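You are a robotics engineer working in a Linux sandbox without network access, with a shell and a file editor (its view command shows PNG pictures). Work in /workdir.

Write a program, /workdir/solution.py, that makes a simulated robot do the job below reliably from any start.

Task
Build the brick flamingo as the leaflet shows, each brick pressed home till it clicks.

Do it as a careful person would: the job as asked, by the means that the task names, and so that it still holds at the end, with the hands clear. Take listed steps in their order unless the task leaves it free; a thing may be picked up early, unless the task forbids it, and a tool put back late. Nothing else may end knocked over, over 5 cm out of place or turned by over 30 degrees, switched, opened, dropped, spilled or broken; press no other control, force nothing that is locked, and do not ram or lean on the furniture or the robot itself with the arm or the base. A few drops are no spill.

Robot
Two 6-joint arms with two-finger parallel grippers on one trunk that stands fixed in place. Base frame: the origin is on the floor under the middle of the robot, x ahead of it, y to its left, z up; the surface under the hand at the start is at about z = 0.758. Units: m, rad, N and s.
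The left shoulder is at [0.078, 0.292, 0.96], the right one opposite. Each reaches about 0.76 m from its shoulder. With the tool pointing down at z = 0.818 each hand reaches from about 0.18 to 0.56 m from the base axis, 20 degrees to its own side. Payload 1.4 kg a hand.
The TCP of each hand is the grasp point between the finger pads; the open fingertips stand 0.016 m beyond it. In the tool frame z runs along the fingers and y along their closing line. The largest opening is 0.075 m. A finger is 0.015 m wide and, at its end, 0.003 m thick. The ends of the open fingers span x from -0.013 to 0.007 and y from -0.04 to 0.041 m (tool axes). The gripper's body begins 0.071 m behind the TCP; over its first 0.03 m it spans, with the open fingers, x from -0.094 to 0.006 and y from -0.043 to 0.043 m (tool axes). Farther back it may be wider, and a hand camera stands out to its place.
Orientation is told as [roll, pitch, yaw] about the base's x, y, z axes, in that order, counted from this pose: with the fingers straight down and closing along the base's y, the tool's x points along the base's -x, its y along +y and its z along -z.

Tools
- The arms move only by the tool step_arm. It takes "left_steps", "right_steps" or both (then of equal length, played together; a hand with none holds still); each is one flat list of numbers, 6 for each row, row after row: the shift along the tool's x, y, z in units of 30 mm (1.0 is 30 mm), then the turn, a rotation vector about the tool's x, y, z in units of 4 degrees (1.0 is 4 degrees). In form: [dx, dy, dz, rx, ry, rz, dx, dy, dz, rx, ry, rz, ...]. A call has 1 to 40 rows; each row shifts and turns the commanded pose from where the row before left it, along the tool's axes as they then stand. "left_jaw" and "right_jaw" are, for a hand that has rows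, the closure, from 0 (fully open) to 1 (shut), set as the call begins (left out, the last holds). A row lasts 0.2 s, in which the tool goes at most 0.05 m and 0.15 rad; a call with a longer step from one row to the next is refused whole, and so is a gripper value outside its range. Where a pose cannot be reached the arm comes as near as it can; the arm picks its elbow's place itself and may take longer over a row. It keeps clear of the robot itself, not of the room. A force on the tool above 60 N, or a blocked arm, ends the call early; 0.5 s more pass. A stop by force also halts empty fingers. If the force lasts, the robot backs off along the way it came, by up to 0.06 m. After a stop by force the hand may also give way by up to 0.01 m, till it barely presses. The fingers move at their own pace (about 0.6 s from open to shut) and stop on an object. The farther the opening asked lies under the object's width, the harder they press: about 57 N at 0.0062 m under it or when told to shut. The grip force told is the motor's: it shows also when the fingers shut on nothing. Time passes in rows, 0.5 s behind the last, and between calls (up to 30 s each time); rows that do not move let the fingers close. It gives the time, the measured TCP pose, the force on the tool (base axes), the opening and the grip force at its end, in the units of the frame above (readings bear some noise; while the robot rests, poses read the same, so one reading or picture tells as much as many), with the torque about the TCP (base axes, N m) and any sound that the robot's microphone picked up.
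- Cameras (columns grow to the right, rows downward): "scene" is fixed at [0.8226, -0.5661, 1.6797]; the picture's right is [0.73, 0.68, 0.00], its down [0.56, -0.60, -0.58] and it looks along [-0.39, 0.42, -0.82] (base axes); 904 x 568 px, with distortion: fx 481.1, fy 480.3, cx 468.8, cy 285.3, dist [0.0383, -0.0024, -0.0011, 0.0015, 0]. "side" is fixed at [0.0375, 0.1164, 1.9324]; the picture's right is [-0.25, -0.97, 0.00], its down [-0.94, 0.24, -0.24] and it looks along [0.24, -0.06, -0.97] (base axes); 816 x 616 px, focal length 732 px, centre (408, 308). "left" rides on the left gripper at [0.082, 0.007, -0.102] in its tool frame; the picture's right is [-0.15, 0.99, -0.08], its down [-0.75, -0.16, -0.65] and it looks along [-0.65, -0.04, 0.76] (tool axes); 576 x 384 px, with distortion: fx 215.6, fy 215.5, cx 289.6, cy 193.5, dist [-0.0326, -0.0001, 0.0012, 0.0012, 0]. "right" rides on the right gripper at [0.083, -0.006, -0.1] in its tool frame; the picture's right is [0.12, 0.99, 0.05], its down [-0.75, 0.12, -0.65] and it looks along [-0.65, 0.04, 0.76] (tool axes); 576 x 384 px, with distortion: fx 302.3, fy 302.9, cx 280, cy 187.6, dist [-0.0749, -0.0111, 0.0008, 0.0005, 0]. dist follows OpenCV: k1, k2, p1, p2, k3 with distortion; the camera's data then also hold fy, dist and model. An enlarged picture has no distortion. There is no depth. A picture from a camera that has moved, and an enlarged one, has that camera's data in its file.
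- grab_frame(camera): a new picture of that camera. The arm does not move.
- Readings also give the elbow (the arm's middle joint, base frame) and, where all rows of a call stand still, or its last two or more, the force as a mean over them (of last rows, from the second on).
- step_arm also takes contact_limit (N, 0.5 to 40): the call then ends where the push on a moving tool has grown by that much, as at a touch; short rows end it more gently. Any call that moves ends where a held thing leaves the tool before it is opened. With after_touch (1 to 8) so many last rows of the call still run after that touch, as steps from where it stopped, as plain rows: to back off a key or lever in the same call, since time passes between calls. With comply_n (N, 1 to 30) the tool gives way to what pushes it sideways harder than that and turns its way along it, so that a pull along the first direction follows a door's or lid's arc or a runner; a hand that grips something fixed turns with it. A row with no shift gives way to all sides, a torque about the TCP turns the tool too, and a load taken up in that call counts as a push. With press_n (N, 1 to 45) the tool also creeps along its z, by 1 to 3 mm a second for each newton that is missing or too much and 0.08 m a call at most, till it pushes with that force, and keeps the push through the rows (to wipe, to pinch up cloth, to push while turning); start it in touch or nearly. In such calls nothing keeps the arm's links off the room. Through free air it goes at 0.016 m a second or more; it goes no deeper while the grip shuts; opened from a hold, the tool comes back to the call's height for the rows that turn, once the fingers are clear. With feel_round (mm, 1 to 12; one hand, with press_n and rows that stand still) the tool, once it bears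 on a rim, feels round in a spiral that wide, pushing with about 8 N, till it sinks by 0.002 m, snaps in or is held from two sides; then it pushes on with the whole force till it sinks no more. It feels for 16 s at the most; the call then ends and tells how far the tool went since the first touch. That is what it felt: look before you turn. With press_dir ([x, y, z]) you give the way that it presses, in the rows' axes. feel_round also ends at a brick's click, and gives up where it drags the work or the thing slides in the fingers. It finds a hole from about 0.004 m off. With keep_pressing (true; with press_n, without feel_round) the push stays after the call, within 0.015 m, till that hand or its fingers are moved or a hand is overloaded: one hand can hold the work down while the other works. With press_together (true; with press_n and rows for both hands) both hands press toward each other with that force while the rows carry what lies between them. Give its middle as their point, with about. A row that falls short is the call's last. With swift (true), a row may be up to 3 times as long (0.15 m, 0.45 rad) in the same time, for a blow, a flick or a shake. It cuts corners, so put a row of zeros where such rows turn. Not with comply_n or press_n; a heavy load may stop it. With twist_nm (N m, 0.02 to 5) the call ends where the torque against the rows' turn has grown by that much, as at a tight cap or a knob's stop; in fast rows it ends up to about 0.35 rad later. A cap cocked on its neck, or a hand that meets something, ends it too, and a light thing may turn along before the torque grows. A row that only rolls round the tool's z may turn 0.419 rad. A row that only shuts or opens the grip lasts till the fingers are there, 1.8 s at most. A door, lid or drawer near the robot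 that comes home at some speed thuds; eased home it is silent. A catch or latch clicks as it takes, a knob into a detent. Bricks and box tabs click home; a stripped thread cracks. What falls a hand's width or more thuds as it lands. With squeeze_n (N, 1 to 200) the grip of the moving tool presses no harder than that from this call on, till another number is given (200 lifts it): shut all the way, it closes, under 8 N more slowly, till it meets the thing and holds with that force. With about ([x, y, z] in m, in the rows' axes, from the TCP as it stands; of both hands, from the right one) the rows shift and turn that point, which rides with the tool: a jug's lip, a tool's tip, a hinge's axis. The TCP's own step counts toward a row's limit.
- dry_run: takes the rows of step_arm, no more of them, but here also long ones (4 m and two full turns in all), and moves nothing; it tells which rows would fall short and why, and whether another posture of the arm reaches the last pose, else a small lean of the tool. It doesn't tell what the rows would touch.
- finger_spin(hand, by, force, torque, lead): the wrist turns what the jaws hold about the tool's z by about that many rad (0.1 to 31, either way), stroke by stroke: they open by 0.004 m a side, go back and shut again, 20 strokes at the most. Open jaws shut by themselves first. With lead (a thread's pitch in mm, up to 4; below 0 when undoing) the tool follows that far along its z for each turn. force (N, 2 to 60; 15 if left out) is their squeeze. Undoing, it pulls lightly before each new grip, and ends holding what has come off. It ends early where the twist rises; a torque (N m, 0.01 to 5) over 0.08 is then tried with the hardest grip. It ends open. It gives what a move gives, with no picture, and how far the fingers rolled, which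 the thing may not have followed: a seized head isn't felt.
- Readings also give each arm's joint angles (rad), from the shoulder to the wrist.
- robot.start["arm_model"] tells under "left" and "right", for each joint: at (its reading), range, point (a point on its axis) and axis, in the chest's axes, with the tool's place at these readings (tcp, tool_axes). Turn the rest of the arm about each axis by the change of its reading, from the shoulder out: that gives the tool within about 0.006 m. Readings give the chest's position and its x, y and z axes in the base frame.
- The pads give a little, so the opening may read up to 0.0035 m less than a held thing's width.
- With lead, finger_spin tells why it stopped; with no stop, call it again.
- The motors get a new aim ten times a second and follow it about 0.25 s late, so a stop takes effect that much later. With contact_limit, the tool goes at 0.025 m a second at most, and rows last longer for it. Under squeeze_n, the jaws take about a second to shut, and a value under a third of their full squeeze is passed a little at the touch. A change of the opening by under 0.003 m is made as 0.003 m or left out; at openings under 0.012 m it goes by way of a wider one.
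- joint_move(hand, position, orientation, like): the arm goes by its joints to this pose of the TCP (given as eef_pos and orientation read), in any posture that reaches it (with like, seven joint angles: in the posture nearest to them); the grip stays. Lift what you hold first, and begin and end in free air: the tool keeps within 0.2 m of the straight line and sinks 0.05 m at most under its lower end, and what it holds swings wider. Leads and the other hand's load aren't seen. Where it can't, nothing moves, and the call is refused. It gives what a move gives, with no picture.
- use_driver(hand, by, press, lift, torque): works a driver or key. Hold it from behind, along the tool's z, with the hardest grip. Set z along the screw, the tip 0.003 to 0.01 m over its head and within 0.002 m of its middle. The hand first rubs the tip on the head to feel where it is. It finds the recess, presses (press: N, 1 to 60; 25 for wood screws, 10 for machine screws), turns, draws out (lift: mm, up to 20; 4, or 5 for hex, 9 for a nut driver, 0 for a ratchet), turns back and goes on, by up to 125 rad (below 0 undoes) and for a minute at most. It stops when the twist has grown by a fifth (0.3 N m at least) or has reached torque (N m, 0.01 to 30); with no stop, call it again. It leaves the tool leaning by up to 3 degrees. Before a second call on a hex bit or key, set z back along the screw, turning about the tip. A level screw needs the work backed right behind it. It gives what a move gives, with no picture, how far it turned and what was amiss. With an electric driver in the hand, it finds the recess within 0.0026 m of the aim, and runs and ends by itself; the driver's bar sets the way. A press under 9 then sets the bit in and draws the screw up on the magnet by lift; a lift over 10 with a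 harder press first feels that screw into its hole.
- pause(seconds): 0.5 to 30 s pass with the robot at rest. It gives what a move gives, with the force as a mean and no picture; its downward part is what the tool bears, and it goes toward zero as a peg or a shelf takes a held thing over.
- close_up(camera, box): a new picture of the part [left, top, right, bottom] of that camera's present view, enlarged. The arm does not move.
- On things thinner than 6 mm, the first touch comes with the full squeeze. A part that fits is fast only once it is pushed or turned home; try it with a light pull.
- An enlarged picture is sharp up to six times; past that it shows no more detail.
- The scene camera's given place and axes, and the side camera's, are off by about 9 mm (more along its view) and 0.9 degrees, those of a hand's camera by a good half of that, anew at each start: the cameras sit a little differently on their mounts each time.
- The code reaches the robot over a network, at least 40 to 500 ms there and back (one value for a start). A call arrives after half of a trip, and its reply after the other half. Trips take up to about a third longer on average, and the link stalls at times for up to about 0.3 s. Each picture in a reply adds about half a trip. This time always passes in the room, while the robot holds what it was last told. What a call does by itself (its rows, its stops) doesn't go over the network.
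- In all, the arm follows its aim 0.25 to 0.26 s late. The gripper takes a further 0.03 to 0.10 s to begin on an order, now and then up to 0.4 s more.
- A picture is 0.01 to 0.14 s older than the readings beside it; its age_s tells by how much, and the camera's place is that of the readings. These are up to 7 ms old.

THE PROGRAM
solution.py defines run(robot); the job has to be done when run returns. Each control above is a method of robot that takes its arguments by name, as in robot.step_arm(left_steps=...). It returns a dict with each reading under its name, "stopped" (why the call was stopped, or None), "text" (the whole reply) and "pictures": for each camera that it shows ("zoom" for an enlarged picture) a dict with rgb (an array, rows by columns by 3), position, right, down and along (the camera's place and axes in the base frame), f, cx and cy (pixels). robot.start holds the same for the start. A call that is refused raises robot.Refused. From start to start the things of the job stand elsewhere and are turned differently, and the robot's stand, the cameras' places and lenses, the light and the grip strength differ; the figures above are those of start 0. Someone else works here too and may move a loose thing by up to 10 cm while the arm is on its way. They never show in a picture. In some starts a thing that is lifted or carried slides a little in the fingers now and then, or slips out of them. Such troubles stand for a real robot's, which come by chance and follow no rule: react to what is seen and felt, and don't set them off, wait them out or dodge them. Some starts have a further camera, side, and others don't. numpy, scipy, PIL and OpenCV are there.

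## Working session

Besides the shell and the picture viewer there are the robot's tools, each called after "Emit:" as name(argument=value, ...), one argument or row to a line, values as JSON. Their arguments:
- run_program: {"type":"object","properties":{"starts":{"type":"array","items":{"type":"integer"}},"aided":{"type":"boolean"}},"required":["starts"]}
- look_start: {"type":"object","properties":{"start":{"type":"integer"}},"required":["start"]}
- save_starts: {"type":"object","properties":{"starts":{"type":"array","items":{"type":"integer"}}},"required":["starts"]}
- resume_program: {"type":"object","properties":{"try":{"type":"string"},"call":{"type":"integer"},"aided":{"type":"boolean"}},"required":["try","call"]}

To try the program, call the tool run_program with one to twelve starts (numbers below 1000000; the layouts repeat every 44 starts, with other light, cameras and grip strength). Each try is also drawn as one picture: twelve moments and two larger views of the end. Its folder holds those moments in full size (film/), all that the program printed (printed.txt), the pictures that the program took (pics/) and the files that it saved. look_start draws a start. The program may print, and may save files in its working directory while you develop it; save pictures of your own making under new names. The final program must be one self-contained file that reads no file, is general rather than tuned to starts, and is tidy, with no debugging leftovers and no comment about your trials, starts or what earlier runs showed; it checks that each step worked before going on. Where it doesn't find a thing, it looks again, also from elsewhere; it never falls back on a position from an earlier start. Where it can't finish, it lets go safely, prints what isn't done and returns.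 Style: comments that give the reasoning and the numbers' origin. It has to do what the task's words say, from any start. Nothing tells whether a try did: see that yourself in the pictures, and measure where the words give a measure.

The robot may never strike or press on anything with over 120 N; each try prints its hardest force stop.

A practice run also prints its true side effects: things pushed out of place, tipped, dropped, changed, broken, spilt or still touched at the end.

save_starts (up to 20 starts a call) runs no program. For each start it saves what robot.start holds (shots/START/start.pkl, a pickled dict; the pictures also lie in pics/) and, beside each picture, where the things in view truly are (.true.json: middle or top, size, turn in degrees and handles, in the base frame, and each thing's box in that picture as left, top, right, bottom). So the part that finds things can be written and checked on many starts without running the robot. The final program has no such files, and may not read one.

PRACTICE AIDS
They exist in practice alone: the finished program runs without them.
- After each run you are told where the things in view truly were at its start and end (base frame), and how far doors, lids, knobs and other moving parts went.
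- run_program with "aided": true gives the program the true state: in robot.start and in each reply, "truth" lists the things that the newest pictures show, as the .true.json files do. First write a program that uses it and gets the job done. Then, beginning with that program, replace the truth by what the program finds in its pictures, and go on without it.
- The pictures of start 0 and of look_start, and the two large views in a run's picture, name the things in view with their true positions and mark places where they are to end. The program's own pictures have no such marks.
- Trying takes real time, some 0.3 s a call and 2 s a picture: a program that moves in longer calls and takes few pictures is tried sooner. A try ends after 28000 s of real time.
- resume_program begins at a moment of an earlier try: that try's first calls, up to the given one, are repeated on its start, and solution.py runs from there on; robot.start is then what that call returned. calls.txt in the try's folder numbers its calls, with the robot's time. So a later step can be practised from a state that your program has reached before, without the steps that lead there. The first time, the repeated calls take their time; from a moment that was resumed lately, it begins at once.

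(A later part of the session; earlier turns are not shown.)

```bash
cd /workdir && cat src/i_look.py src/f_calib.py src/d_find.py
```

```text
from h_plan import *


# ----------------------------------------------------------------------------
# Moving about and looking for things
# ----------------------------------------------------------------------------

class GiveUp(Exception):
    """The job cannot be finished."""


def overlap(shape, T, other, U):
    """Whether two bricks would stand in each other."""
    return any((np.abs(apply(inv(A) @ B, 0.6 * b.sole + b.middle) - a.middle) < np.r_[a.half, 14 * MM]).all(1).any()
               for a, A, b, B in ((shape, T, other, U), (other, U, shape, T)))


def resting(T):
    """A tilt under a few degrees is the picture's error rather than the brick's."""
    return upright(T) if tilt_of(T) < 5 * DEG else T


class Lookout:
    def __init__(self, robot):
        self.arms = [Arm(robot, hand) for hand in ("left", "right")]
        self.cameras = [FixedCamera(robot, name) for name in ("scene", "side") if name in robot.start["pictures"]]
        self.bench = Bench()
        self.active = None                   # one arm works while the other stands aside
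        self.last_seen = None                # where the next brick went missing

    def park(self, arm):
        posture = HOME + [0.7 * arm.side, 0, 0, 0, 0, 0] + arm.offsets
        arm.follow(best_path(self.bench, arm, arm.kin.forward(posture), arm.gap))
        arm.anchor()
        self.active = None

    def travel(self, arm, goal, gap=None):
        if self.active not in (None, arm):
            self.park(self.active)
        self.active = arm
        arm.follow(best_path(self.bench, arm, goal, gap or arm.gap), gap=gap)

    def nearer_arm(self, place):
        return min(self.arms, key=lambda arm: norm(place - arm.kin.base) - 0.05 * (arm is self.active))

    def survey(self):
        """Calibrate the arms, and find the plate, the bricks and what is in the way."""
        bench = self.bench
        for arm in self.arms:
            self.park(arm)
            for swing in (0.3, 0, 0.7):
                if arm.find_fingers():
                    break
                arm.follow([HOME + [swing * arm.side, 0, 0, 0, 0, 0]], gap=WIDEST)    # another background
        self.find_build()
        bench.table = bench.plate[2, 3]
        self.calibrate_arms()
        views = []
        for arm in self.arms[::-1]:
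            for swing, pitch in ((-0.8, 0), (-0.8, 0.45), (0, 0.45), (0, 0), (0.8, 0), (0.8, 0.45)):
                self.travel(arm, arm.kin.forward(np.array([swing * arm.side, 0, 0.1, -0.15 - pitch, 0, 0]) + arm.offsets))
                picture = arm.look(ball(arm.pose[:3, 3], 1))
                views.append((picture, clear_part(arm, picture)))
        bench.chart(views)
        self.search([shape for shape, _ in FLAMINGO[1:]])
        bench.take_stock()

    def calibrate_arms(self):
        bench, views = self.bench, []
        for arm in self.arms:
            poses = viewpoints(bench, arm, bench.plate[:3, 3], 0.36)
            for batch in np.array_split(unlike(arm, poses[:60], 12), 2):
                if sum(view[0] is arm for view in views) < 5:
                    for pose in sorted(batch, key=lambda pose: arm.kin.inverse(pose)[5]):
                        self.travel(arm, pose)
                        fit = self.sight_build(arm, 1.5)
                        if fit:
                            views.append((arm, arm.read, fit.pose))
        if any(sum(view[0] is arm for view in views) < 3 for arm in self.arms):
            raise GiveUp("the base plate could not be seen well enough to calibrate the arms")
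        bench.plate = calibrate(views)
        bench.table = bench.plate[2, 3]

    def sight_build(self, arm, margin):
        """The fit of the model in a picture from where the hand is, or None.
        Only a plate that is seen whole is sure not to be off by a stud."""
        bench, guess = self.bench, self.bench.plate
        screens = [(arm.held.shape, inv(arm.mount) @ arm.held.pose)] if arm.held else []
        for _ in range(2):
            picture = arm.look(apply(guess, BASE.corners), margin)
            fit = recognise_build(picture, bench.table, bench.built, bench.plate, screens)
            if fit and picture.inside(picture.project(apply(fit.pose, BASE.corners)), -5).all():
                return fit
            guess, margin = (picture.camera @ fit.pose, 1.5) if fit else (guess, 2.3)
        return None

    def check_build(self, arm, tries=3):
        """Look where the model stands now; tells whether it was seen."""
        bench = self.bench
        for pose in unlike(arm, viewpoints(bench, arm, bench.plate[:3, 3], 0.3)[:25], tries):
            self.travel(arm, pose)
            fit = self.sight_build(arm, 1.25)
            if fit:
                bench.plate = upright(arm.camera @ fit.pose)
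                return True
        return False

    def find_build(self):
        """Look for the plate all over the middle of the table."""
        bench = self.bench
        last = shift(0.46, 0, bench.table) if bench.plate is None else bench.plate
        for step in sorted(lattice([-0.12, 0, 0.12], [-0.36, -0.18, 0, 0.18, 0.36], [0]), key=norm):
            bench.plate = shift(*step) @ last
            holder = [arm for arm in self.arms if arm.held]
            if self.check_build(holder[0] if holder else self.nearer_arm(bench.plate[:3, 3]), 1):
                return
        raise GiveUp("the base plate was not found")

    def take_in(self, picture, place, radius, expected=None, level=None):
        """Note the bricks that a hand's picture shows round a place. An expected
        brick that isn't there is forgotten."""
        bench = self.bench
        area = place[:2] + [[-radius], [radius]]
        # At the picture's border, the end of a long brick would pass for a short one.
        seen = [(s.evidence, Brick(s.shape, resting(s.pose))) for s in recognise(picture, level or bench.table, area)
                if picture.inside(picture.project(apply(s.fit.pose, ball(s.shape.middle, s.shape.reach + 6 * MM)))).all()
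                and np.abs(s.pose[:2, 3] - place[:2]).max() < radius - s.shape.reach - 5 * MM]
        if expected:
            bench.loose.remove(expected)
            alike = [brick.pose for _, brick in seen if brick.shape is expected.shape
                     and norm((brick.pose - expected.pose)[:3, 3]) < 25 * MM]
            guess = alike[0] if alike else picture.camera @ locate(
                picture, [(expected.shape, np.eye(4))], expected.pose, 7 * MM).pose
            again = Sighting(picture, expected.shape, nearest_turn(expected.shape, guess, expected.pose))
            trace("   again", expected.shape.name, again.score, again.good, (again.pose - expected.pose)[:3, 3] / MM, tilt_of(again.pose) / DEG, [(b.shape.name, e) for e, b in seen], again.evidence)  # DEV
            if again.good and again.shape is expected.shape:
                # From behind, a slope looks like a narrow brick; a tie goes to the earlier view.
                expected.pose = resting(again.pose)
                seen.append((1.3 * again.evidence, expected))
        for _, brick in sorted(seen, key=lambda option: -option[0]):
            known = [(other.shape, other.pose) for other in bench.loose]
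            known += [(shape, bench.plate @ slot) for shape, slot in bench.built[1:]]
            if not any(overlap(brick.shape, brick.pose, *other) for other in known):
                bench.loose.append(brick)
                if brick is not expected: trace("   new", brick.shape.name, brick.pose[:3, 3] / MM, yaw_of(brick.pose) / DEG, tilt_of(brick.pose) / DEG)  # DEV

    def inspect(self, place, expected=None, choice=0):
        """Take a close look at a place on the table; another choice gives another viewpoint."""
        arm = self.nearer_arm(place)
        poses = unlike(arm, viewpoints(self.bench, arm, place, 0.3)[:20], choice + 1)
        if len(poses):
            self.travel(arm, poses[-1], WIDEST)
            self.take_in(arm.look(ball(place, 0.085), 1.0), place, 0.13, expected)

    def glimpses(self):
        """(shape, place) of what the fixed cameras show, roughly."""
        if self.active:
            self.park(self.active)
        for camera in self.cameras:
            found = []
            for middle in lattice([0.3, 0.5, 0.7], np.linspace(-0.57, 0.57, 5), [self.bench.table]):
                corners = middle + lattice([-0.125, 0.125], [-0.17, 0.17], [0.01])
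                found += [(s.shape, s.pose[:3, 3])
                          for s in recognise(camera.look(corners), self.bench.table, corners[[0, -1], :2])]
            yield from sorted(found, key=lambda glimpse: glimpse[1][1])

    def search(self, shapes, near=None):
        """Look till these bricks are known: first where one was last, then where
        the fixed cameras show some, then all over the table."""
        bench = self.bench

        def missing():
            known = [brick.shape for brick in bench.loose]
            return {shape for shape in shapes if known.count(shape) < shapes.count(shape)}

        def places():
            if near is not None:
                for step in sorted(lattice(*[[-0.09, 0, 0.09]] * 2, [0]), key=norm):
                    yield np.r_[near[:2], bench.table] + step, None, 0
            for choice in (0, 1):
                for shape, place in self.glimpses():
                    if shape.colour in {shape.colour for shape in missing()} and not any(
                            brick.shape is shape and norm(brick.pose[:3, 3] - place) < 0.04 for brick in bench.loose):
                        yield place, None, choice
                for brick in list(bench.loose):          # one may have been taken for another
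                    if brick in bench.loose and brick.shape.colour in {shape.colour for shape in missing()}:
                        yield brick.pose[:3, 3], brick, 1 + choice
                for y in np.arange(-0.7, 0.71, 0.14) + 0.07 * choice:
                    for x in np.arange(0.22, 0.8, 0.11) + 0.05 * choice:
                        yield np.array([x, y, bench.table]), None, 0

        where = places()
        while missing():
            look = next(where, None)
            if look is None:
                break
            self.inspect(*look)
        trace("search done, missing", [shape.name for shape in missing()])  # DEV
from e_arm import *


def calibrate(views):
    """Find the arms' errors from views of the base plate, which lies level and
    still: (arm, joint readings, plate in the camera frame) each. Sets them in
    the arms and gives the plate's frame."""
    arms = list(dict.fromkeys(arm for arm, _, _ in views))
    arm, read, seen = views[-1]
    first = upright(arm.told.forward(read) @ arm.mount @ seen)
    # Unknowns in units of their usual size. Of the joints' zeros the wrist's are off
    # the most; the fingers' outline has left little doubt about the camera's mount;
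    # and in the starting posture the tool's place, unlike its turn, is read well.
    usual = np.r_[np.array([0.5, 0.5, 0.5, 2.5, 2.5, 2.5]) * DEG, [0.5 * MM] * 3, [0.4 * DEG] * 3, [1.5 * MM] * 3]

    def unpack(x):
        errors = {}
        for arm, error in zip(arms, x[4:].reshape(len(arms), -1) * usual):
            stand = (arm.told.forward(arm.first) - arm.told.forward(arm.first + error[:6]))[:3, 3] + error[12:]
            errors[arm] = stand, error[:6], from_twist(error[6:12]) @ arm.mount
        return shift(*x[:3] * MM) @ first @ spin(EZ, x[3] * DEG), errors

    def misfit(x, weights):
        (plate, errors), rows = unpack(x), []
        for (arm, read, seen), weight in zip(views, weights):
            stand, offsets, mount = errors[arm]
            off = inv(plate) @ shift(*stand) @ arm.told.forward(read + offsets) @ mount @ seen
            rows.append(weight * to_twist(nearest_turn(BASE, off, np.eye(4))) / np.repeat([1.5 * MM, 0.3 * DEG], 3))
        return np.concatenate(rows + [x[4:]])

    x, weights = np.zeros(4 + len(arms) * len(usual)), np.ones(len(views))
    for _ in range(3):                  # views that disagree with the rest lose weight
        x = optimize.least_squares(misfit, x, args=[weights], max_nfev=4, x_scale=30).x
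        worst = np.abs(misfit(x, np.ones(len(views)))[:6 * len(views)]).reshape(-1, 6).max(1)
        weights = 1 / np.hypot(1, worst / 2)
    plate, errors = unpack(x)
    for arm, (stand, offsets, mount) in errors.items():
        arm.kin, arm.offsets, arm.mount = Kinematics(arm.model, arm.chest + stand), offsets, mount
    trace("calibrated", worst, plate[:3, 3] / MM, yaw_of(plate) / DEG, [arm.offsets / DEG for arm in arms])  # DEV
    return plate
from c_fit import *


# ----------------------------------------------------------------------------
# Finding bricks: studs first, then the shape that carries them
# ----------------------------------------------------------------------------

WORK_AREA = np.array([[0.10, -0.80], [0.92, 0.80]])   # the table within the arms' reach
MAP_STEP = 0.6 * MM                                   # pixel size of the view from above

# Hue (degrees), saturation, and brightness against the picture's lighter parts.
# The ranges are wide on purpose: a colour only has to tell like shapes apart.
COLOURS = {"pink": ((-65, -6), (0.18, 0.62), (0, 9)), "red": ((-20, 14), (0.5, 1), (0, 9)),
           "orange": ((4, 44), (0.42, 1), (0, 9)), "green": ((50, 130), (0.25, 1), (0, 9)),
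           "blue": ((180, 240), (0.18, 1), (0, 9)), "white": ((-120, 240), (0, 0.32), (0.52, 9)),
           "black": ((-120, 240), (0, 0.42), (0, 0.52))}
FORMS = list({shape.build: shape for shape in SHAPES[1:]}.values())     # one of each, whatever its colour


def on_level(picture, pixels, height):
    """Where the rays through these pixels meet a level plane."""
    rays = unit(picture.rays(pixels)) @ picture.camera[:3, :3].T
    eye = picture.camera[:3, 3]
    return eye + rays * (height - eye[2]) / np.minimum(rays[..., 2:], -0.3)


def lens(f, centre):
    return np.array([[f, 0, centre[0]], [0, f, centre[1]], [0, 0, 1]])


def from_above(picture, height, area):
    """The picture as its camera would take it when turned straight down, where
    all stud tops at this height are circles of one size. None if it shows
    nothing of the area."""
    seen = on_level(picture, lattice(*[np.linspace(0, n, 5) for n in picture.size]), height)[:, :2]
    low, high = np.maximum(seen.min(0), area[0]), np.minimum(seen.max(0), area[1])
    if (high - low).min() < 2 * PITCH:
        return None
    eye = picture.camera[:3, 3]
    camera = frame(np.diag([1.0, -1.0, -1.0]), eye)
    f, centre = (eye[2] - height) / MAP_STEP, np.array([eye[0] - low[0], high[1] - eye[1]]) / MAP_STEP
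    warp = lens(picture.f, picture.centre) @ (inv(picture.camera) @ camera)[:3, :3] @ inv(lens(f, centre))
    source = picture.smooth(0.7) if picture.f > 1.5 * f else picture.rgb
    rgb = cv2.warpPerspective(source, warp, tuple(((high - low) / MAP_STEP).astype(int)),
                              flags=cv2.INTER_LINEAR | cv2.WARP_INVERSE_MAP)
    view = Picture(rgb, f, centre, camera)
    view.light = picture.light
    return view


def find_studs(view):
    """Middles and strengths of the double rings that hollow studs show from
    above; the middles as x + iy, in pixels from the point under the camera."""
    y, x = np.mgrid[-11:12, -11:12]
    radius, angle = np.hypot(x, y), np.arctan2(y, x)
    rings = sum(np.exp(-0.5 * ((radius - r / MAP_STEP) / 0.7) ** 2) / r for r in (STUD_RADIUS, HOLE_RADIUS))
    field = view.directions(0)
    match = sum(cv2.filter2D(field[..., k], -1, rings / rings.sum() * wave(2 * angle))
                for k, wave in enumerate((np.cos, np.sin)))
    rows, columns = np.nonzero((match > 0.33) & (match == cv2.dilate(match, np.ones((21, 21)))))
    return (np.c_[columns, rows] - view.centre) @ [1, -1j], match[rows, columns]


def stud_grids(studs, strength):
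    """Groups of studs that stand on one square grid, each as {cell: stud's index}."""
    pitch = PITCH / MAP_STEP
    pairs = np.argwhere(np.triu(np.abs(np.abs(studs[:, None] - studs) / pitch - 1) < 0.17))
    taken = set()
    for i, j in sorted(pairs, key=lambda pair: -strength[pair].min()):
        if i in taken or j in taken:
            continue
        grid, queue, step = {0j: i, 1 + 0j: j}, [0j, 1 + 0j], studs[j] - studs[i]
        for cell in queue:
            for way in (1, 1j, -1, -1j):
                here = studs[grid[cell]]
                ahead = here - studs[grid[cell - way]] if cell - way in grid else step * way
                miss = np.abs(studs - here - ahead)
                if cell + way not in grid and miss.min() < 0.17 * pitch and miss.argmin() not in grid.values():
                    grid[cell + way] = miss.argmin()
                    queue.append(cell + way)
        if len(grid) > 2:
            taken.update(grid.values())
        yield grid


def colours_of(outline, pose):
    """The colour names that suit what lies inside a brick's outline."""
    picture, pixels = outline.picture, outline.draw(pose)[0]
    # Most weight goes to the sides: tops mirror the lamps and look pale.
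    rim = pixels[~outline.on_stud]
    pixels = np.vstack([rim + share * (rim.mean(0) - rim) for share in (0.1, 0.2, 0.35)])
    rgb = np.median(sample(picture.rgb, pixels[None]), axis=1, keepdims=True)
    hue, saturation, _ = cv2.cvtColor(rgb / 255, cv2.COLOR_RGB2HSV)[0, 0]
    values = wrap(hue - 60, 360) + 60, saturation, rgb.mean() / picture.light
    outline.values = values  # DEV
    return {name for name, ranges in COLOURS.items()
            if all(low <= value <= high for value, (low, high) in zip(values, ranges))}


def placements(grid, studs, strength, view, forms):
    """The (shape, frame in the room) pairs that would explain a grid of studs."""
    options = []
    for shape in forms:
        own = shape.studs.centres @ [1, 1j]
        cells = np.round((own - own[0]) / PITCH)
        for way in (1, 1j, -1, -1j)[:4 // shape.symmetry]:
            for origin in {seen - cell * way for seen in grid for cell in cells}:
                pairs = [(k, grid[at]) for k, at in enumerate(origin + cells * way) if at in grid]
                if len(pairs) >= 2:
                    mine, theirs = np.array(pairs).T
                    support = strength[theirs].sum() - 0.3 * len(pairs) - 0.1 * (len(own) - len(pairs))
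                    options.append((support, shape, own[mine], studs[theirs]))
    options.sort(key=lambda option: -option[0])
    for support, shape, own, seen in options[:8]:
        if support > options[0][0] - 0.3:
            # The grid's apparent size tells how far below the camera it lies.
            gain, origin = np.linalg.lstsq(np.vander(own, 2), seen, rcond=None)[0]
            middle = origin / abs(gain)
            place = view.camera[:3, 3] + [middle.real, middle.imag, -view.f / abs(gain) - shape.studs.top]
            yield shape, shift(*place) @ turn(EZ * np.angle(gain))


class Sighting:
    """A brick as one picture shows it."""

    def __init__(self, picture, shape, guess, screens=(), lean=6 * DEG):
        pose = inv(picture.camera) @ guess
        trust = belief(15 * MM, (lean, lean, 10 * DEG))
        self.fit = fit = Fit(picture, [(shape, np.eye(4))], pose, screens, (pose, trust))
        self.shape, self.pose = shape, picture.camera @ fit.pose
        self.score = min(fit.outline.score(fit.pose, part) for part in (fit.outline.on_stud, ~fit.outline.on_stud))
        # Summed over the edges, so that a whole brick beats a part of itself.
        self.evidence = (fit.score - 0.4) * len(fit.outline)
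        # Seen edge-on, any long line would pass for a row of studs.
        steep = unit(inv(fit.pose)[:3, 3] - shape.height * EZ)[2] > np.sin(24 * DEG)
        self.good = False
        if self.score > 0.5 and steep and fit.outline.share > 0.45:
            colours = colours_of(fit.outline, fit.pose)
            for kind in SHAPES:
                if kind.build == shape.build and kind.colour in colours:
                    self.shape, self.good = kind, True


def at_height(picture, guess, height):
    """The guess moved along its line of sight to this height; None if that is far.
    From afar a grid's size says little; the table's height says more."""
    eye = picture.camera[:3, 3]
    ray = guess[:3, 3] - eye
    if abs(height - guess[2, 3]) < 0.12 * abs(ray[2]) and unit(ray)[2] < -0.4:
        return frame(guess[:3, :3], eye + ray * (height - eye[2]) / ray[2])
    return None


def recognise(picture, table, area=WORK_AREA):
    """All bricks that lie studs up in a picture, best first."""
    view = from_above(picture, table + 22 * MM, area)
    if view is None:
        return []
    studs, strength = find_studs(view)
    found = []
    for grid in stud_grids(studs, strength):
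        ranked = []
        for shape, guess in placements(grid, studs, strength, view, FORMS if len(grid) <= 16 else []):
            guess = at_height(picture, guess, np.clip(guess[2, 3], table - 8 * MM, table + 12 * MM))
            if guess is not None:
                pose = inv(picture.camera) @ guess
                score, pose = Outline(picture, [(shape, np.eye(4))], pose, most=400).slide(pose, 1 * MM, 1.5)
                ranked.append((score, shape, picture.camera @ pose))
        ranked.sort(key=lambda option: -option[0])
        tried = [Sighting(picture, shape, guess) for score, shape, guess in ranked[:4]
                 if score > max(0.2, 0.6 * ranked[0][0])]
        if any(sighting.good for sighting in tried):
            found.append(max(tried, key=lambda sighting: sighting.good * sighting.evidence))
    return sorted(found, key=lambda sighting: -sighting.evidence)


def locate(picture, parts, guess, radius, screens=(), trust=None):
    """Fit a group of bricks that lies within radius of a guessed frame in the room."""
    pose = inv(picture.camera) @ guess
    step = max(2.0, radius * picture.f / pose[2, 3] / 12)
    pose = Outline(picture, parts, pose, screens, most=700).slide(pose, radius, step)[1]
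    prior = None if trust is None else (pose, trust)
    rough = Fit(picture, parts, pose, screens, prior, blur=max(3.0, 1.2 * MM * picture.f / pose[2, 3]))
    return Fit(picture, parts, rough.pose, screens, prior, blur=1.5)


def recognise_build(picture, table, parts, like, screens=()):
    """The fit of the base plate and the parts on it, wherever in the picture; or None."""
    view = from_above(picture, table + BASE.studs.top, WORK_AREA)
    if view is None:
        return None
    studs, strength = find_studs(view)
    guesses = [at_height(picture, guess, np.clip(guess[2, 3], table - 30 * MM, table + 30 * MM))
               for grid in stud_grids(studs, strength) if len(grid) > 12
               for _, guess in placements(grid, studs, strength, view, [BASE])]
    fits = [locate(picture, parts, nearest_turn(BASE, guess, like), 2 * MM, screens)
            for guess in guesses if guess is not None]
    # One stud off, most studs still match; the plate's rim does not.
    rims = [fit.outline.score(fit.pose, ~fit.outline.on_stud) for fit in fits]
    trace("   build", [(fit.score, rim) for fit, rim in zip(fits, rims)])  # DEV
    good = [(fit.score + rim, fit) for fit, rim in zip(fits, rims) if min(fit.score, rim) > 0.45]
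    return max(good, key=lambda option: option[0])[1] if good else None
```

```bash
cd /workdir && cat src/c_fit.py dev/use.sh dev/devtools.py dev/rig.py dev/replay.py dev/viz.py dev/shots.py dev/cal_data.py; ls runs
```

```text
from b_shapes import *


# ----------------------------------------------------------------------------
# Pictures, and fitting shapes to their edges
# ----------------------------------------------------------------------------

def told_frame(data):
    """A camera's frame as its data give it: x right, y down, z along the view."""
    axes = np.array([data["right"], data["down"], data["along"]], float).T
    return frame(Rotation.from_matrix(axes).as_matrix(), data["position"])


def picture_from(data, camera=None, screens=()):
    centre = data["cx"] - 0.5, data["cy"] - 0.5        # counted from the first pixel's middle
    return Picture(data["rgb"], data["f"], centre, told_frame(data) if camera is None else camera, screens)


class Picture:
    """An undistorted picture."""

    def __init__(self, rgb, f, centre, camera, screens=()):
        self.rgb = np.asarray(rgb, np.float32)
        self.size = np.array(self.rgb.shape[1::-1])
        self.f, self.centre = f, np.asarray(centre, float)
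        self.camera = camera                  # best known frame of the camera in the room
        self.screens = list(screens)          # (solid, frame in the camera) of what rides in front
        self.light = np.percentile(self.rgb[::8, ::8].mean(2), 80) + 1
        self.cache = {}

    def project(self, points):
        return points[..., :2] / np.maximum(points[..., 2:], 1e-3) * self.f + self.centre

    def rays(self, pixels):
        xy = (np.asarray(pixels, float) - self.centre) / self.f
        return np.concatenate([xy, np.ones_like(xy[..., :1])], -1)

    def inside(self, pixels, margin=2):
        return ((pixels >= margin) & (pixels <= self.size - 1 - margin)).all(-1)

    def smooth(self, sigma):
        if sigma not in self.cache:
            self.cache[sigma] = cv2.GaussianBlur(self.rgb, (0, 0), sigma)
        return self.cache[sigma]

    def faint(self, brightness):
        """The colour change per pixel at which an edge begins to count."""
        return 1.2 + 0.012 * brightness

    def directions(self, spread):
        """Edge direction at each pixel as (cos, sin) of twice its angle, so that
        light-to-dark equals dark-to-light; near zero where there is no edge."""
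        key = ("directions", spread)
        if key not in self.cache:
            image = self.smooth(0.8)
            gx, gy = (cv2.Scharr(image, -1, *d, scale=1 / 32) for d in ((1, 0), (0, 1)))
            xx, yy, xy = (gx * gx).sum(2), (gy * gy).sum(2), (gx * gy).sum(2)
            power = xx + yy
            scale = 0.6 * power + 0.4 * cv2.GaussianBlur(power, (0, 0), 1.5)
            scale += (1.5 * self.faint(image.mean(2))) ** 2
            field = np.dstack([(xx - yy) / scale, 2 * xy / scale])
            self.cache[key] = cv2.GaussianBlur(field, (0, 0), spread) if spread else field
        return self.cache[key]


def sample(image, pixels):
    """Image values at an (n, m, 2) array of pixel positions."""
    return cv2.remap(image, np.asarray(pixels, np.float32), None, cv2.INTER_LINEAR,
                     borderMode=cv2.BORDER_REPLICATE)


class Outline:
    """The visible edges of a rigid group of bricks.

    parts: (shape, frame in the group) pairs; pose: the group in the camera
    frame; screens: (solid, frame in the camera) pairs that may stand in front.
    """

    def __init__(self, picture, parts, pose, screens=(), most=2500):
        self.picture = picture
        eye, found = inv(pose)[:3, 3], []
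        for index, (shape, T) in enumerate(parts):
            points, tangents, on_stud = shape.edges(apply(inv(T), eye))
            found.append((apply(T, points), tangents @ T[:3, :3].T, on_stud,
                          np.full(len(points), index)))
        points, tangents, on_stud, part = (np.concatenate(column) for column in zip(*found))
        keep = np.flatnonzero(picture.inside(picture.project(apply(pose, points))))
        others = [(solid, inv(pose) @ T) for solid, T in [*screens, *picture.screens]]
        for solid, T in others + (list(parts) if len(parts) > 1 else []):
            keep = keep[~solid.hides(apply(inv(T), points[keep]), apply(inv(T), eye))]
        self.share = len(keep) / max(len(points), 1)
        if len(keep) > most:
            keep = keep[np.linspace(0, len(keep) - 1, most).astype(int)]
        self.points, self.tangents = points[keep], tangents[keep]
        self.on_stud, self.part = on_stud[keep], part[keep]

    def __len__(self):
        return len(self.points)

    def draw(self, pose):
        """Pixels, edge normals, and weights that discount foreshortened edges."""
        X, t = apply(pose, self.points), self.tangents @ pose[:3, :3].T
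        along = t[:, :2] - X[:, :2] / X[:, 2:] * t[:, 2:]
        weight = np.minimum(np.linalg.norm(along, axis=1), 1)
        return self.picture.project(X), unit(along)[:, ::-1] * [1, -1], weight

    def agreement(self, pose, offsets=((0, 0),), spread=0):
        """How well each point's edge direction matches the picture's, from -1
        to 1, for each pixel offset; and the points' weights."""
        pixels, normals, weight = self.draw(pose)
        field = sample(self.picture.directions(spread), pixels[:, None] + np.asarray(offsets))
        nx, ny = normals[:, :1], normals[:, 1:]
        return field[..., 0] * (nx * nx - ny * ny) + field[..., 1] * 2 * nx * ny, weight

    def score(self, pose, chosen=slice(None)):
        """Mean agreement: about 0 by chance, above 0.4 for a good fit."""
        if len(self.points[chosen]) < 10:
            return 0.0
        match, weight = self.agreement(pose)
        return float(weight[chosen] @ match[chosen, 0] / weight[chosen].sum())

    def slide(self, pose, radius, step=2.0):
        """The best (score, pose) among shifts across the view within radius (m)."""
        if len(self) < 10:
            return 0.0, pose
        middle = apply(pose, self.points.mean(0))
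        reach = max(radius * self.picture.f / middle[2], step)
        grid = np.arange(-int(reach / step), int(reach / step) + 1) * step
        offsets = np.stack(np.meshgrid(grid, grid), -1).reshape(-1, 2)
        offsets = offsets[np.hypot(*offsets.T) <= reach + step / 2]
        match, weight = self.agreement(pose, offsets, step / 2)
        scores = weight @ match / weight.sum()
        best = int(scores.argmax())
        return float(scores[best]), shift(*offsets[best] * middle[2] / self.picture.f) @ pose

    def nearby_edges(self, pixels, normals, reach):
        """Offsets along each normal at which the picture has an edge, with
        their strengths between 0 and 1."""
        steps = np.arange(-reach - 2, reach + 3, dtype=float)
        line = pixels[:, None] + steps[:, None] * normals[:, None]
        side = normals[:, None, ::-1] * [1.2, -1.2]
        image = self.picture.smooth(0.7)
        left, middle, right = (sample(image, line + k * side) for k in (-1, 0, 1))
        profile = (left + middle + right) / 3
        slope = np.linalg.norm(profile[:, 2:] - profile[:, :-2], axis=2) / 2
        before, here, after = slope[:, :-2], slope[:, 1:-1], slope[:, 2:]
        crosswise = np.linalg.norm(right - left, axis=2)[:, 2:-2] / 2.4
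        faint = self.picture.faint(profile[:, 2:-2].mean(2))
        strength = here ** 2 / (here ** 2 + 3 * crosswise ** 2 + (1.5 * faint) ** 2)
        strength *= ((here > before) & (here >= after)) * strength
        strength *= np.sqrt(here / (here.max(1, keepdims=True) + 1e-6))
        fraction = (before - after) / (2 * np.minimum(before - 2 * here + after, -1e-6))
        return steps[2:-2] + np.clip(fraction, -0.5, 0.5), strength


def belief(*spreads):
    """Information matrix for standard deviations of a frame's six freedoms."""
    return np.diag(1 / np.square(np.hstack([np.broadcast_to(s, 3) for s in spreads])))


class Fit:
    """Refines the pose of a group of bricks until its edges lie on the picture's.

    prior is a (pose, information) pair in the group's own axes. Each round
    looks for edges near the drawn ones and narrows how far they may be off.
    """

    def __init__(self, picture, parts, pose, screens=(), prior=None, blur=3.0):
        expected, trust = prior or (pose, belief(20 * MM, 10 * DEG))
        self.pose, self.information = pose, np.zeros((6, 6))
        self.outline = Outline(picture, parts, pose, screens)
        for count, width in enumerate(np.geomspace(blur, 0.7, 5)):
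            if count == 3:
                self.outline = Outline(picture, parts, self.pose, screens)
            if len(self.outline) < 20:
                break
            self.improve(width, expected, trust)
        self.score = self.outline.score(self.pose)

    def improve(self, width, expected, trust):
        outline = self.outline
        pixels, normals, weight = outline.draw(self.pose)
        offsets, strength = outline.nearby_edges(pixels, normals, int(2 * width + 2))
        X = apply(self.pose, outline.points)
        push = np.c_[normals, -(normals * X[:, :2]).sum(1) / X[:, 2]] * outline.picture.f / X[:, 2:]
        push = push @ self.pose[:3, :3]
        J = np.c_[push, np.cross(outline.points, push)]
        # Neighbouring points share their errors (bevels, shadows), so each
        # counts as if it were uncertain by a pixel plus 0.3 mm.
        weight = weight / (1 + width ** 2 / 2 + (0.3 * MM * outline.picture.f / X[:, 2]) ** 2)
        to_prior, step = to_twist(inv(self.pose) @ expected), np.zeros(6)
        for _ in range(6):
            chance = strength * np.exp(-0.5 * ((offsets - (J @ step)[:, None]) / width) ** 2)
            chance /= chance.sum(1, keepdims=True) + 0.15
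            self.information = J.T @ (J * (weight * chance.sum(1))[:, None])
            pull = J.T @ (weight * (chance * offsets).sum(1))
            step = np.linalg.solve(self.information + trust, pull + trust @ to_prior)
        self.pose = self.pose @ from_twist(step)
#!/bin/bash
# use.sh            -> solution.py runs the dev program from the start
# use.sh RUN CALL   -> solution.py resumes from the state kept at that call
cd /workdir
if [ -z "$1" ]; then B="    M.run(robot)"; else B="    robot.n=$2; M.finish(devtools.restore('$1',$2,M.Builder))"; fi
cat > solution.py <<X
import os; os.environ['OMP_NUM_THREADS']=os.environ['OPENBLAS_NUM_THREADS']='1'
import sys; sys.path.insert(0,'/workdir/dev')
from rig import Log
import devtools, cv2, $(ls src/[a-z]_*.py | tail -1 | xargs basename | sed s/.py//) as M
cv2.setNumThreads(1)
def run(robot):
    robot=devtools.S.robot=Log(robot)
$B
X
"""tracing used only by lines marked DEV"""
import pickle, time, numpy as np, cv2
np.set_printoptions(precision=2,suppress=True,linewidth=200)
class S: out=None; robot=None; t0=time.time(); n=0; quiet=False
def fmt(a):
    if isinstance(a,(float,np.floating)): return '%.3g'%a if abs(a)<100 else '%.0f'%a
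    if isinstance(a,np.ndarray) and a.ndim==1 and a.dtype.kind=='f': return '['+' '.join('%.2f'%v if abs(v)<10 else '%.0f'%v for v in a)+']'
    if isinstance(a,(list,tuple)): return '('+' '.join(fmt(v) for v in a)+')'
    return str(a)
def trace(*a):
    if S.robot is None:
        if not S.quiet: print(*map(fmt,a))
        return
    if S.out is None: S.out=open('out.txt','w')
    print('#%d'%S.robot.n,*map(fmt,a),file=S.out,flush=True)
def keep(tag,**data):
    """store data; pictures are stored by the number of the call that took them"""
    if S.robot is not None: S.robot.note(tag,data)
def mmdeg(T):
    return np.r_[T[:3,3]*1000,np.degrees(cv2.Rodrigues(T[:3,:3])[0].ravel())]
import zlib, io, sys
class P(pickle.Pickler):
    def persistent_id(s,o):
        if o is S.robot: return 'robot'
        if type(o).__name__=='Shape': return o.name
class U(pickle.Unpickler):
    def persistent_load(s,k):
        import b_shapes
        return S.robot if k=='robot' else {x.name:x for x in b_shapes.SHAPES}[k]
def checkpoint(job):
    if S.robot is None: return
    b=io.BytesIO(); P(b).dump(job.__dict__); keep('state',n=S.robot.n,blob=zlib.compress(b.getvalue(),1)); trace('-- state, built',len(job.bench.built)-1,'t',time.time()-S.t0,'cpu',time.process_time())
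def restore(run,n,cls):
    from rig import notes
    blob=[k['blob'] for k in notes(run,'state') if k['n']==n or n is None][-1]
    job=cls.__new__(cls); job.__dict__.update(U(io.BytesIO(zlib.decompress(blob))).load()); return job
"""dev helpers: logging proxy and a plain arm driver"""
import sys, pickle, time, numpy as np
sys.path.insert(0,'/workdir/src')
from a_geom import *
np.set_printoptions(precision=2,suppress=True,linewidth=170)
class Log:
    def __init__(s,robot):
        s.robot=robot; s.start=robot.start; s.Refused=robot.Refused; s.f=open('log.pkl','wb'); s.g=open('notes.pkl','wb'); s.n=0
        pickle.dump(('start',{},robot.start),s.f)
    def note(s,tag,data): pickle.dump((tag,data),s.g); s.g.flush()
    def __getattr__(s,name):
        def call(**k):
            r=getattr(s.robot,name)(**k); s.n+=1
            pickle.dump((name,k,dict(r,pictures={c:dict(p,rgb=None,png=cv2.imencode('.jpg',np.asarray(p['rgb'])[...,::-1],[cv2.IMWRITE_JPEG_QUALITY,98,cv2.IMWRITE_JPEG_SAMPLING_FACTOR,cv2.IMWRITE_JPEG_SAMPLING_FACTOR_444])[1]) for c,p in (r.get('pictures') or {}).items()},n=s.n)),s.f); s.f.flush(); return r
        return call
def read_log(d):
    out=[]
    with open(f'/workdir/runs/{d}/log.pkl','rb') as f:
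        while True:
            try: out.append(pickle.load(f))
            except EOFError: return out
def pose(r,h): return frame(Rotation.from_euler('xyz',r[h+'_orientation']).as_matrix(),r[h+'_eef_pos'])@FINGERS_DOWN
class Plain:
    def __init__(s,robot,h):
        s.robot=robot; s.h=h
        st=robot.start
        am=st.get('arm_model') or pickle.load(open('/workdir/shots/0/start.pkl','rb'))['arm_model']
        s.kin=Kinematics(am[h],[0,0,.96]); s.C=pose(st,h); s.M=s.C.copy(); s.r=st
    def send(s,path,jaw=None,**k):
        rows=[]; p=s.C
        for T in path:
            v=to_twist(inv(p)@T); p=T; rows+=list(v[:3]/.03)+list(v[3:]/(4*DEG))
        k[s.h+'_steps']=[float(x) for x in rows]
        if jaw is not None: k[s.h+'_jaw']=jaw
        s.r=s.robot.step_arm(**k); s.C=p.copy(); s.M=pose(s.r,s.h); return s.r
    def line(s,T,step=.035,ang=.12):
        v=to_twist(inv(s.C)@T); n=int(max(1,np.ceil(norm(v[:3])/step),np.ceil(norm(v[3:])/ang)))
        return [blend(s.C,T,(i+1)/n) for i in range(n)]
    def go(s,T,step=.035,**k): return s.send(s.line(T,step),**k)
    def err(s,T=None):
        T=s.C if T is None else T
        return np.r_[(s.M[:3,3]-T[:3,3])/MM, rotvec_of(s.M@inv(T))/DEG]
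def tool(x,y,z,yaw=0,pitch=0,roll=0): return shift(x,y,z)@turn(EZ*yaw*DEG)@turn(EY*pitch*DEG)@turn(EX*roll*DEG)@FINGERS_DOWN
def project(p,X):
    d=np.asarray(X)-p['position']; z=d@p['along']
    return np.stack([p['cx']+p['f']*(d@p['right'])/z,p['cy']+p['f']*(d@p['down'])/z],-1)

def notes(d,tag):
    with open(f'/workdir/runs/{d}/notes.pkl','rb') as f:
        while True:
            try: t,k=pickle.load(f)
            except EOFError: return
            if t==tag: yield k
def calls(d): return {r.get('n',i):(name,k,r) for i,(name,k,r) in enumerate(read_log(d))}
def zoom(C,n):
    p=C[n][2]['pictures']['zoom']; return dict(p,rgb=cv2.imdecode(p['png'],1)[...,::-1]) if 'png' in p else p
"""calibrated pictures from logged runs (uses /tmp/cal_RUN.pkl from /tmp/cal_data.py)"""
import sys; sys.path[:0]=['/workdir/dev','/tmp']
from cal_data import *
devtools.S.quiet=False
def calibrated(run):
    C=calls(run); R=Fake(C); arms={h:Arm(R,h) for h in('left','right')}
    data,am=pickle.load(open(f'/tmp/cal_{run}.pkl','rb'))
    for h in arms: arms[h].mount=am[h][1]
    plate=calibrate([(arms[d[0]],d[1],d[3]) for d in data if d[2]==BASE.name])
    return C,R,arms,plate,data
def pictures(C,R,arms,last=150):
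    for n in sorted(C)[1:last]:
        name,k,r=C[n]; R.n=n
        if name!='close_up':
            if 'left_orientation' in r:
                for a in arms.values(): a.note(r)
        elif k['camera'] in arms: yield n,arms[k['camera']],arms[k['camera']].look(np.zeros((1,3)))
if __name__=='__main__':
  for run in sys.argv[1:]:
    C,R,arms,plate,data=calibrated(run)
    e=np.array([(arms[h].kin.forward(q+arms[h].offsets)@arms[h].mount@S-T)[:3,3] for h,q,nm,S,T,n in data if nm!=BASE.name])/MM
    print(run,'plate',(plate-[d[4] for d in data if d[2]==BASE.name][0])[:3,3]/MM,'bricks',np.median(e,0),np.percentile(np.abs(e),90,0))
from rig import *
from f_calib import *
from montage import montage
NAMES={'light blue base plate':'BASE','light green two-by-two building plate':'GREEN_PLATE','orange round brick':'ORANGE_ROUND','pink two-by-six brick':'PINK_6','pink two-by-four brick':'PINK_4','pink two-by-three brick':'PINK_3','pink round brick':'PINK_ROUND','pink two-by-two building plate':'PINK_PLATE','white two-by-two sloped brick':'WHITE_SLOPE','red two-by-two sloped brick':'RED_SLOPE','black two-by-two sloped brick':'BLACK_SLOPE','white one-by-two brick':'WHITE_1'}
import b_shapes
def true_pose(t):
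    sh=getattr(b_shapes,NAMES[t['name']]); y=t['yaw']*DEG
    if sh.name=='white 1x2 brick': y+=np.pi/2
    return sh,shift(t['centre'][0],t['centre'][1],(t['centre'][2]+sum(t['foot_top_z']))/3-(sh.height+.0042)/2)@turn(EZ*y)
def overlay(pic,items,k=2,crop=None):
    im=cv2.resize(pic.rgb[...,::-1].astype(np.uint8),None,fx=k,fy=k,interpolation=cv2.INTER_CUBIC)
    cols=[(0,255,0),(0,255,255),(255,255,0),(0,0,255)]
    allp=[]
    for i,(o,p) in enumerate(items):
        px=o.draw(p)[0] if len(o) else np.zeros((0,2)); allp.append(px)
        for u in (px+.5)*k-.5: cv2.circle(im,(int(u[0]*16),int(u[1]*16)),10,cols[i%4],-1,cv2.LINE_AA,4)
    if crop and len(allp[0]):
        c=(allp[0].min(0)+allp[0].max(0))/2*k; w=np.ptp(allp[0],axis=0).max()*k*1.25
        im=cv2.resize(cv2.getRectSubPix(im,(int(w),int(w)),(float(c[0]),float(c[1]))),(crop,crop),interpolation=cv2.INTER_AREA)
    return im
def undistorted(p,k=1):
    K=np.array([[p['f'],0,p['cx']-.5],[0,p.get('fy',p['f']),p['cy']-.5],[0,0,1]]); N=K.copy(); N[1,1]=N[0,0]
    N[:2,:2]*=k; N[:2,2]=(N[:2,2]+.5)*k-.5; h,w=p['rgb'].shape[:2]
    m=cv2.initUndistortRectifyMap(K,np.array(p.get('dist',[0.]*5),float),None,N,(w*k,h*k),cv2.CV_32FC1)
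    return dict(p,rgb=cv2.remap(np.asarray(p['rgb']),*m,cv2.INTER_CUBIC),f=p['f']*k,cx=p['cx']*k,cy=p['cy']*k)
import pickle, json, glob, os, numpy as np
def starts(): return sorted(int(s) for s in os.listdir('/workdir/shots'))
def truth(s):
    things={}
    for f in glob.glob(f'/workdir/shots/{s}/pics/*.true.json'):
        for t in json.load(open(f))['things']:
            things[(t['name'],tuple(t['centre']))]=t
    return list(things.values())
def load(s): return pickle.load(open(f'/workdir/shots/{s}/start.pkl','rb'))
import sys; sys.path.insert(0,'/workdir/dev')
from rig import *
import devtools, json, os
devtools.S.quiet=True
from j_build import *
from viz import true_pose
class Fake:
    def __init__(s,C): s.C=C; s.start=C[0][2]
    def close_up(s,**k): return {'pictures':{'zoom':zoom(s.C,s.n)}}
def truth(start):
    out={}
    import glob
    for f in glob.glob(f'/workdir/shots/{start}/pics/*.true.json'):
        d=json.load(open(f)); d=d if isinstance(d,list) else d['things']
        for t in d:
            sh,T=true_pose(t); out[tuple(T[:3,3].round(3))]=(sh,T)
    return list(out.values())
if __name__=='__main__':
  for run in sys.argv[1:]:
    C=calls(run); R=Fake(C); arms={h:Arm(R,h) for h in('left','right')}; tr=truth(run.split('start')[1])
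    pl=[T for s,T in tr if s is BASE][0]; got=set(); data=[]
    for n in sorted(C)[1:150]:
        name,k,r=C[n]; R.n=n
        if name!='close_up' and 'left_orientation' not in r: continue
        if name!='close_up':
            for a in arms.values(): a.note(r)
            if k.get('left_jaw',0)>.9 or k.get('right_jaw',0)>.9: break
        elif k['camera'] in arms:
            a=arms[k['camera']]
            if a.hand not in got:
                if a.find_fingers(): got.add(a.hand)
                continue
            pic=a.look(np.zeros((1,3)))
            if pic.f<1.5*a.lens['f']: continue
            f=recognise_build(pic,pl[2,3],FLAMINGO[:1],pl)
            if f and pic.inside(pic.project(apply(f.pose,BASE.corners)),-5).all(): data.append((a.hand,a.read,BASE.name,f.pose,pl,n))
            for s in recognise(pic,pl[2,3]):
                c=[(norm((T-s.pose)[:3,3]),T) for sh,T in tr if sh is s.shape]
                if c and min(c,key=lambda c:c[0])[0]<.05: data.append((a.hand,a.read,s.shape.name,s.fit.pose,min(c,key=lambda c:c[0])[1],n))
    print(run,len(data),sum(d[2]==BASE.name for d in data))
    pickle.dump((data,{h:(a.kin,a.mount) for h,a in arms.items()}),open(f'/tmp/cal_{run}.pkl','wb'))
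002_start0
005_start0
006_start0
006_start11
006_start9
007_start25
007_start9
008_start11
008_start9
009_start15
009_start24
009_start6
009_start8
010_start9
011_start9
012_start9
013_start9
014_start9
015_start9
016_start24
016_start32
016_start4
017_start9
018_start11
018_start9
019_start9
020_start9
021_start9
022_start13
022_start9
```

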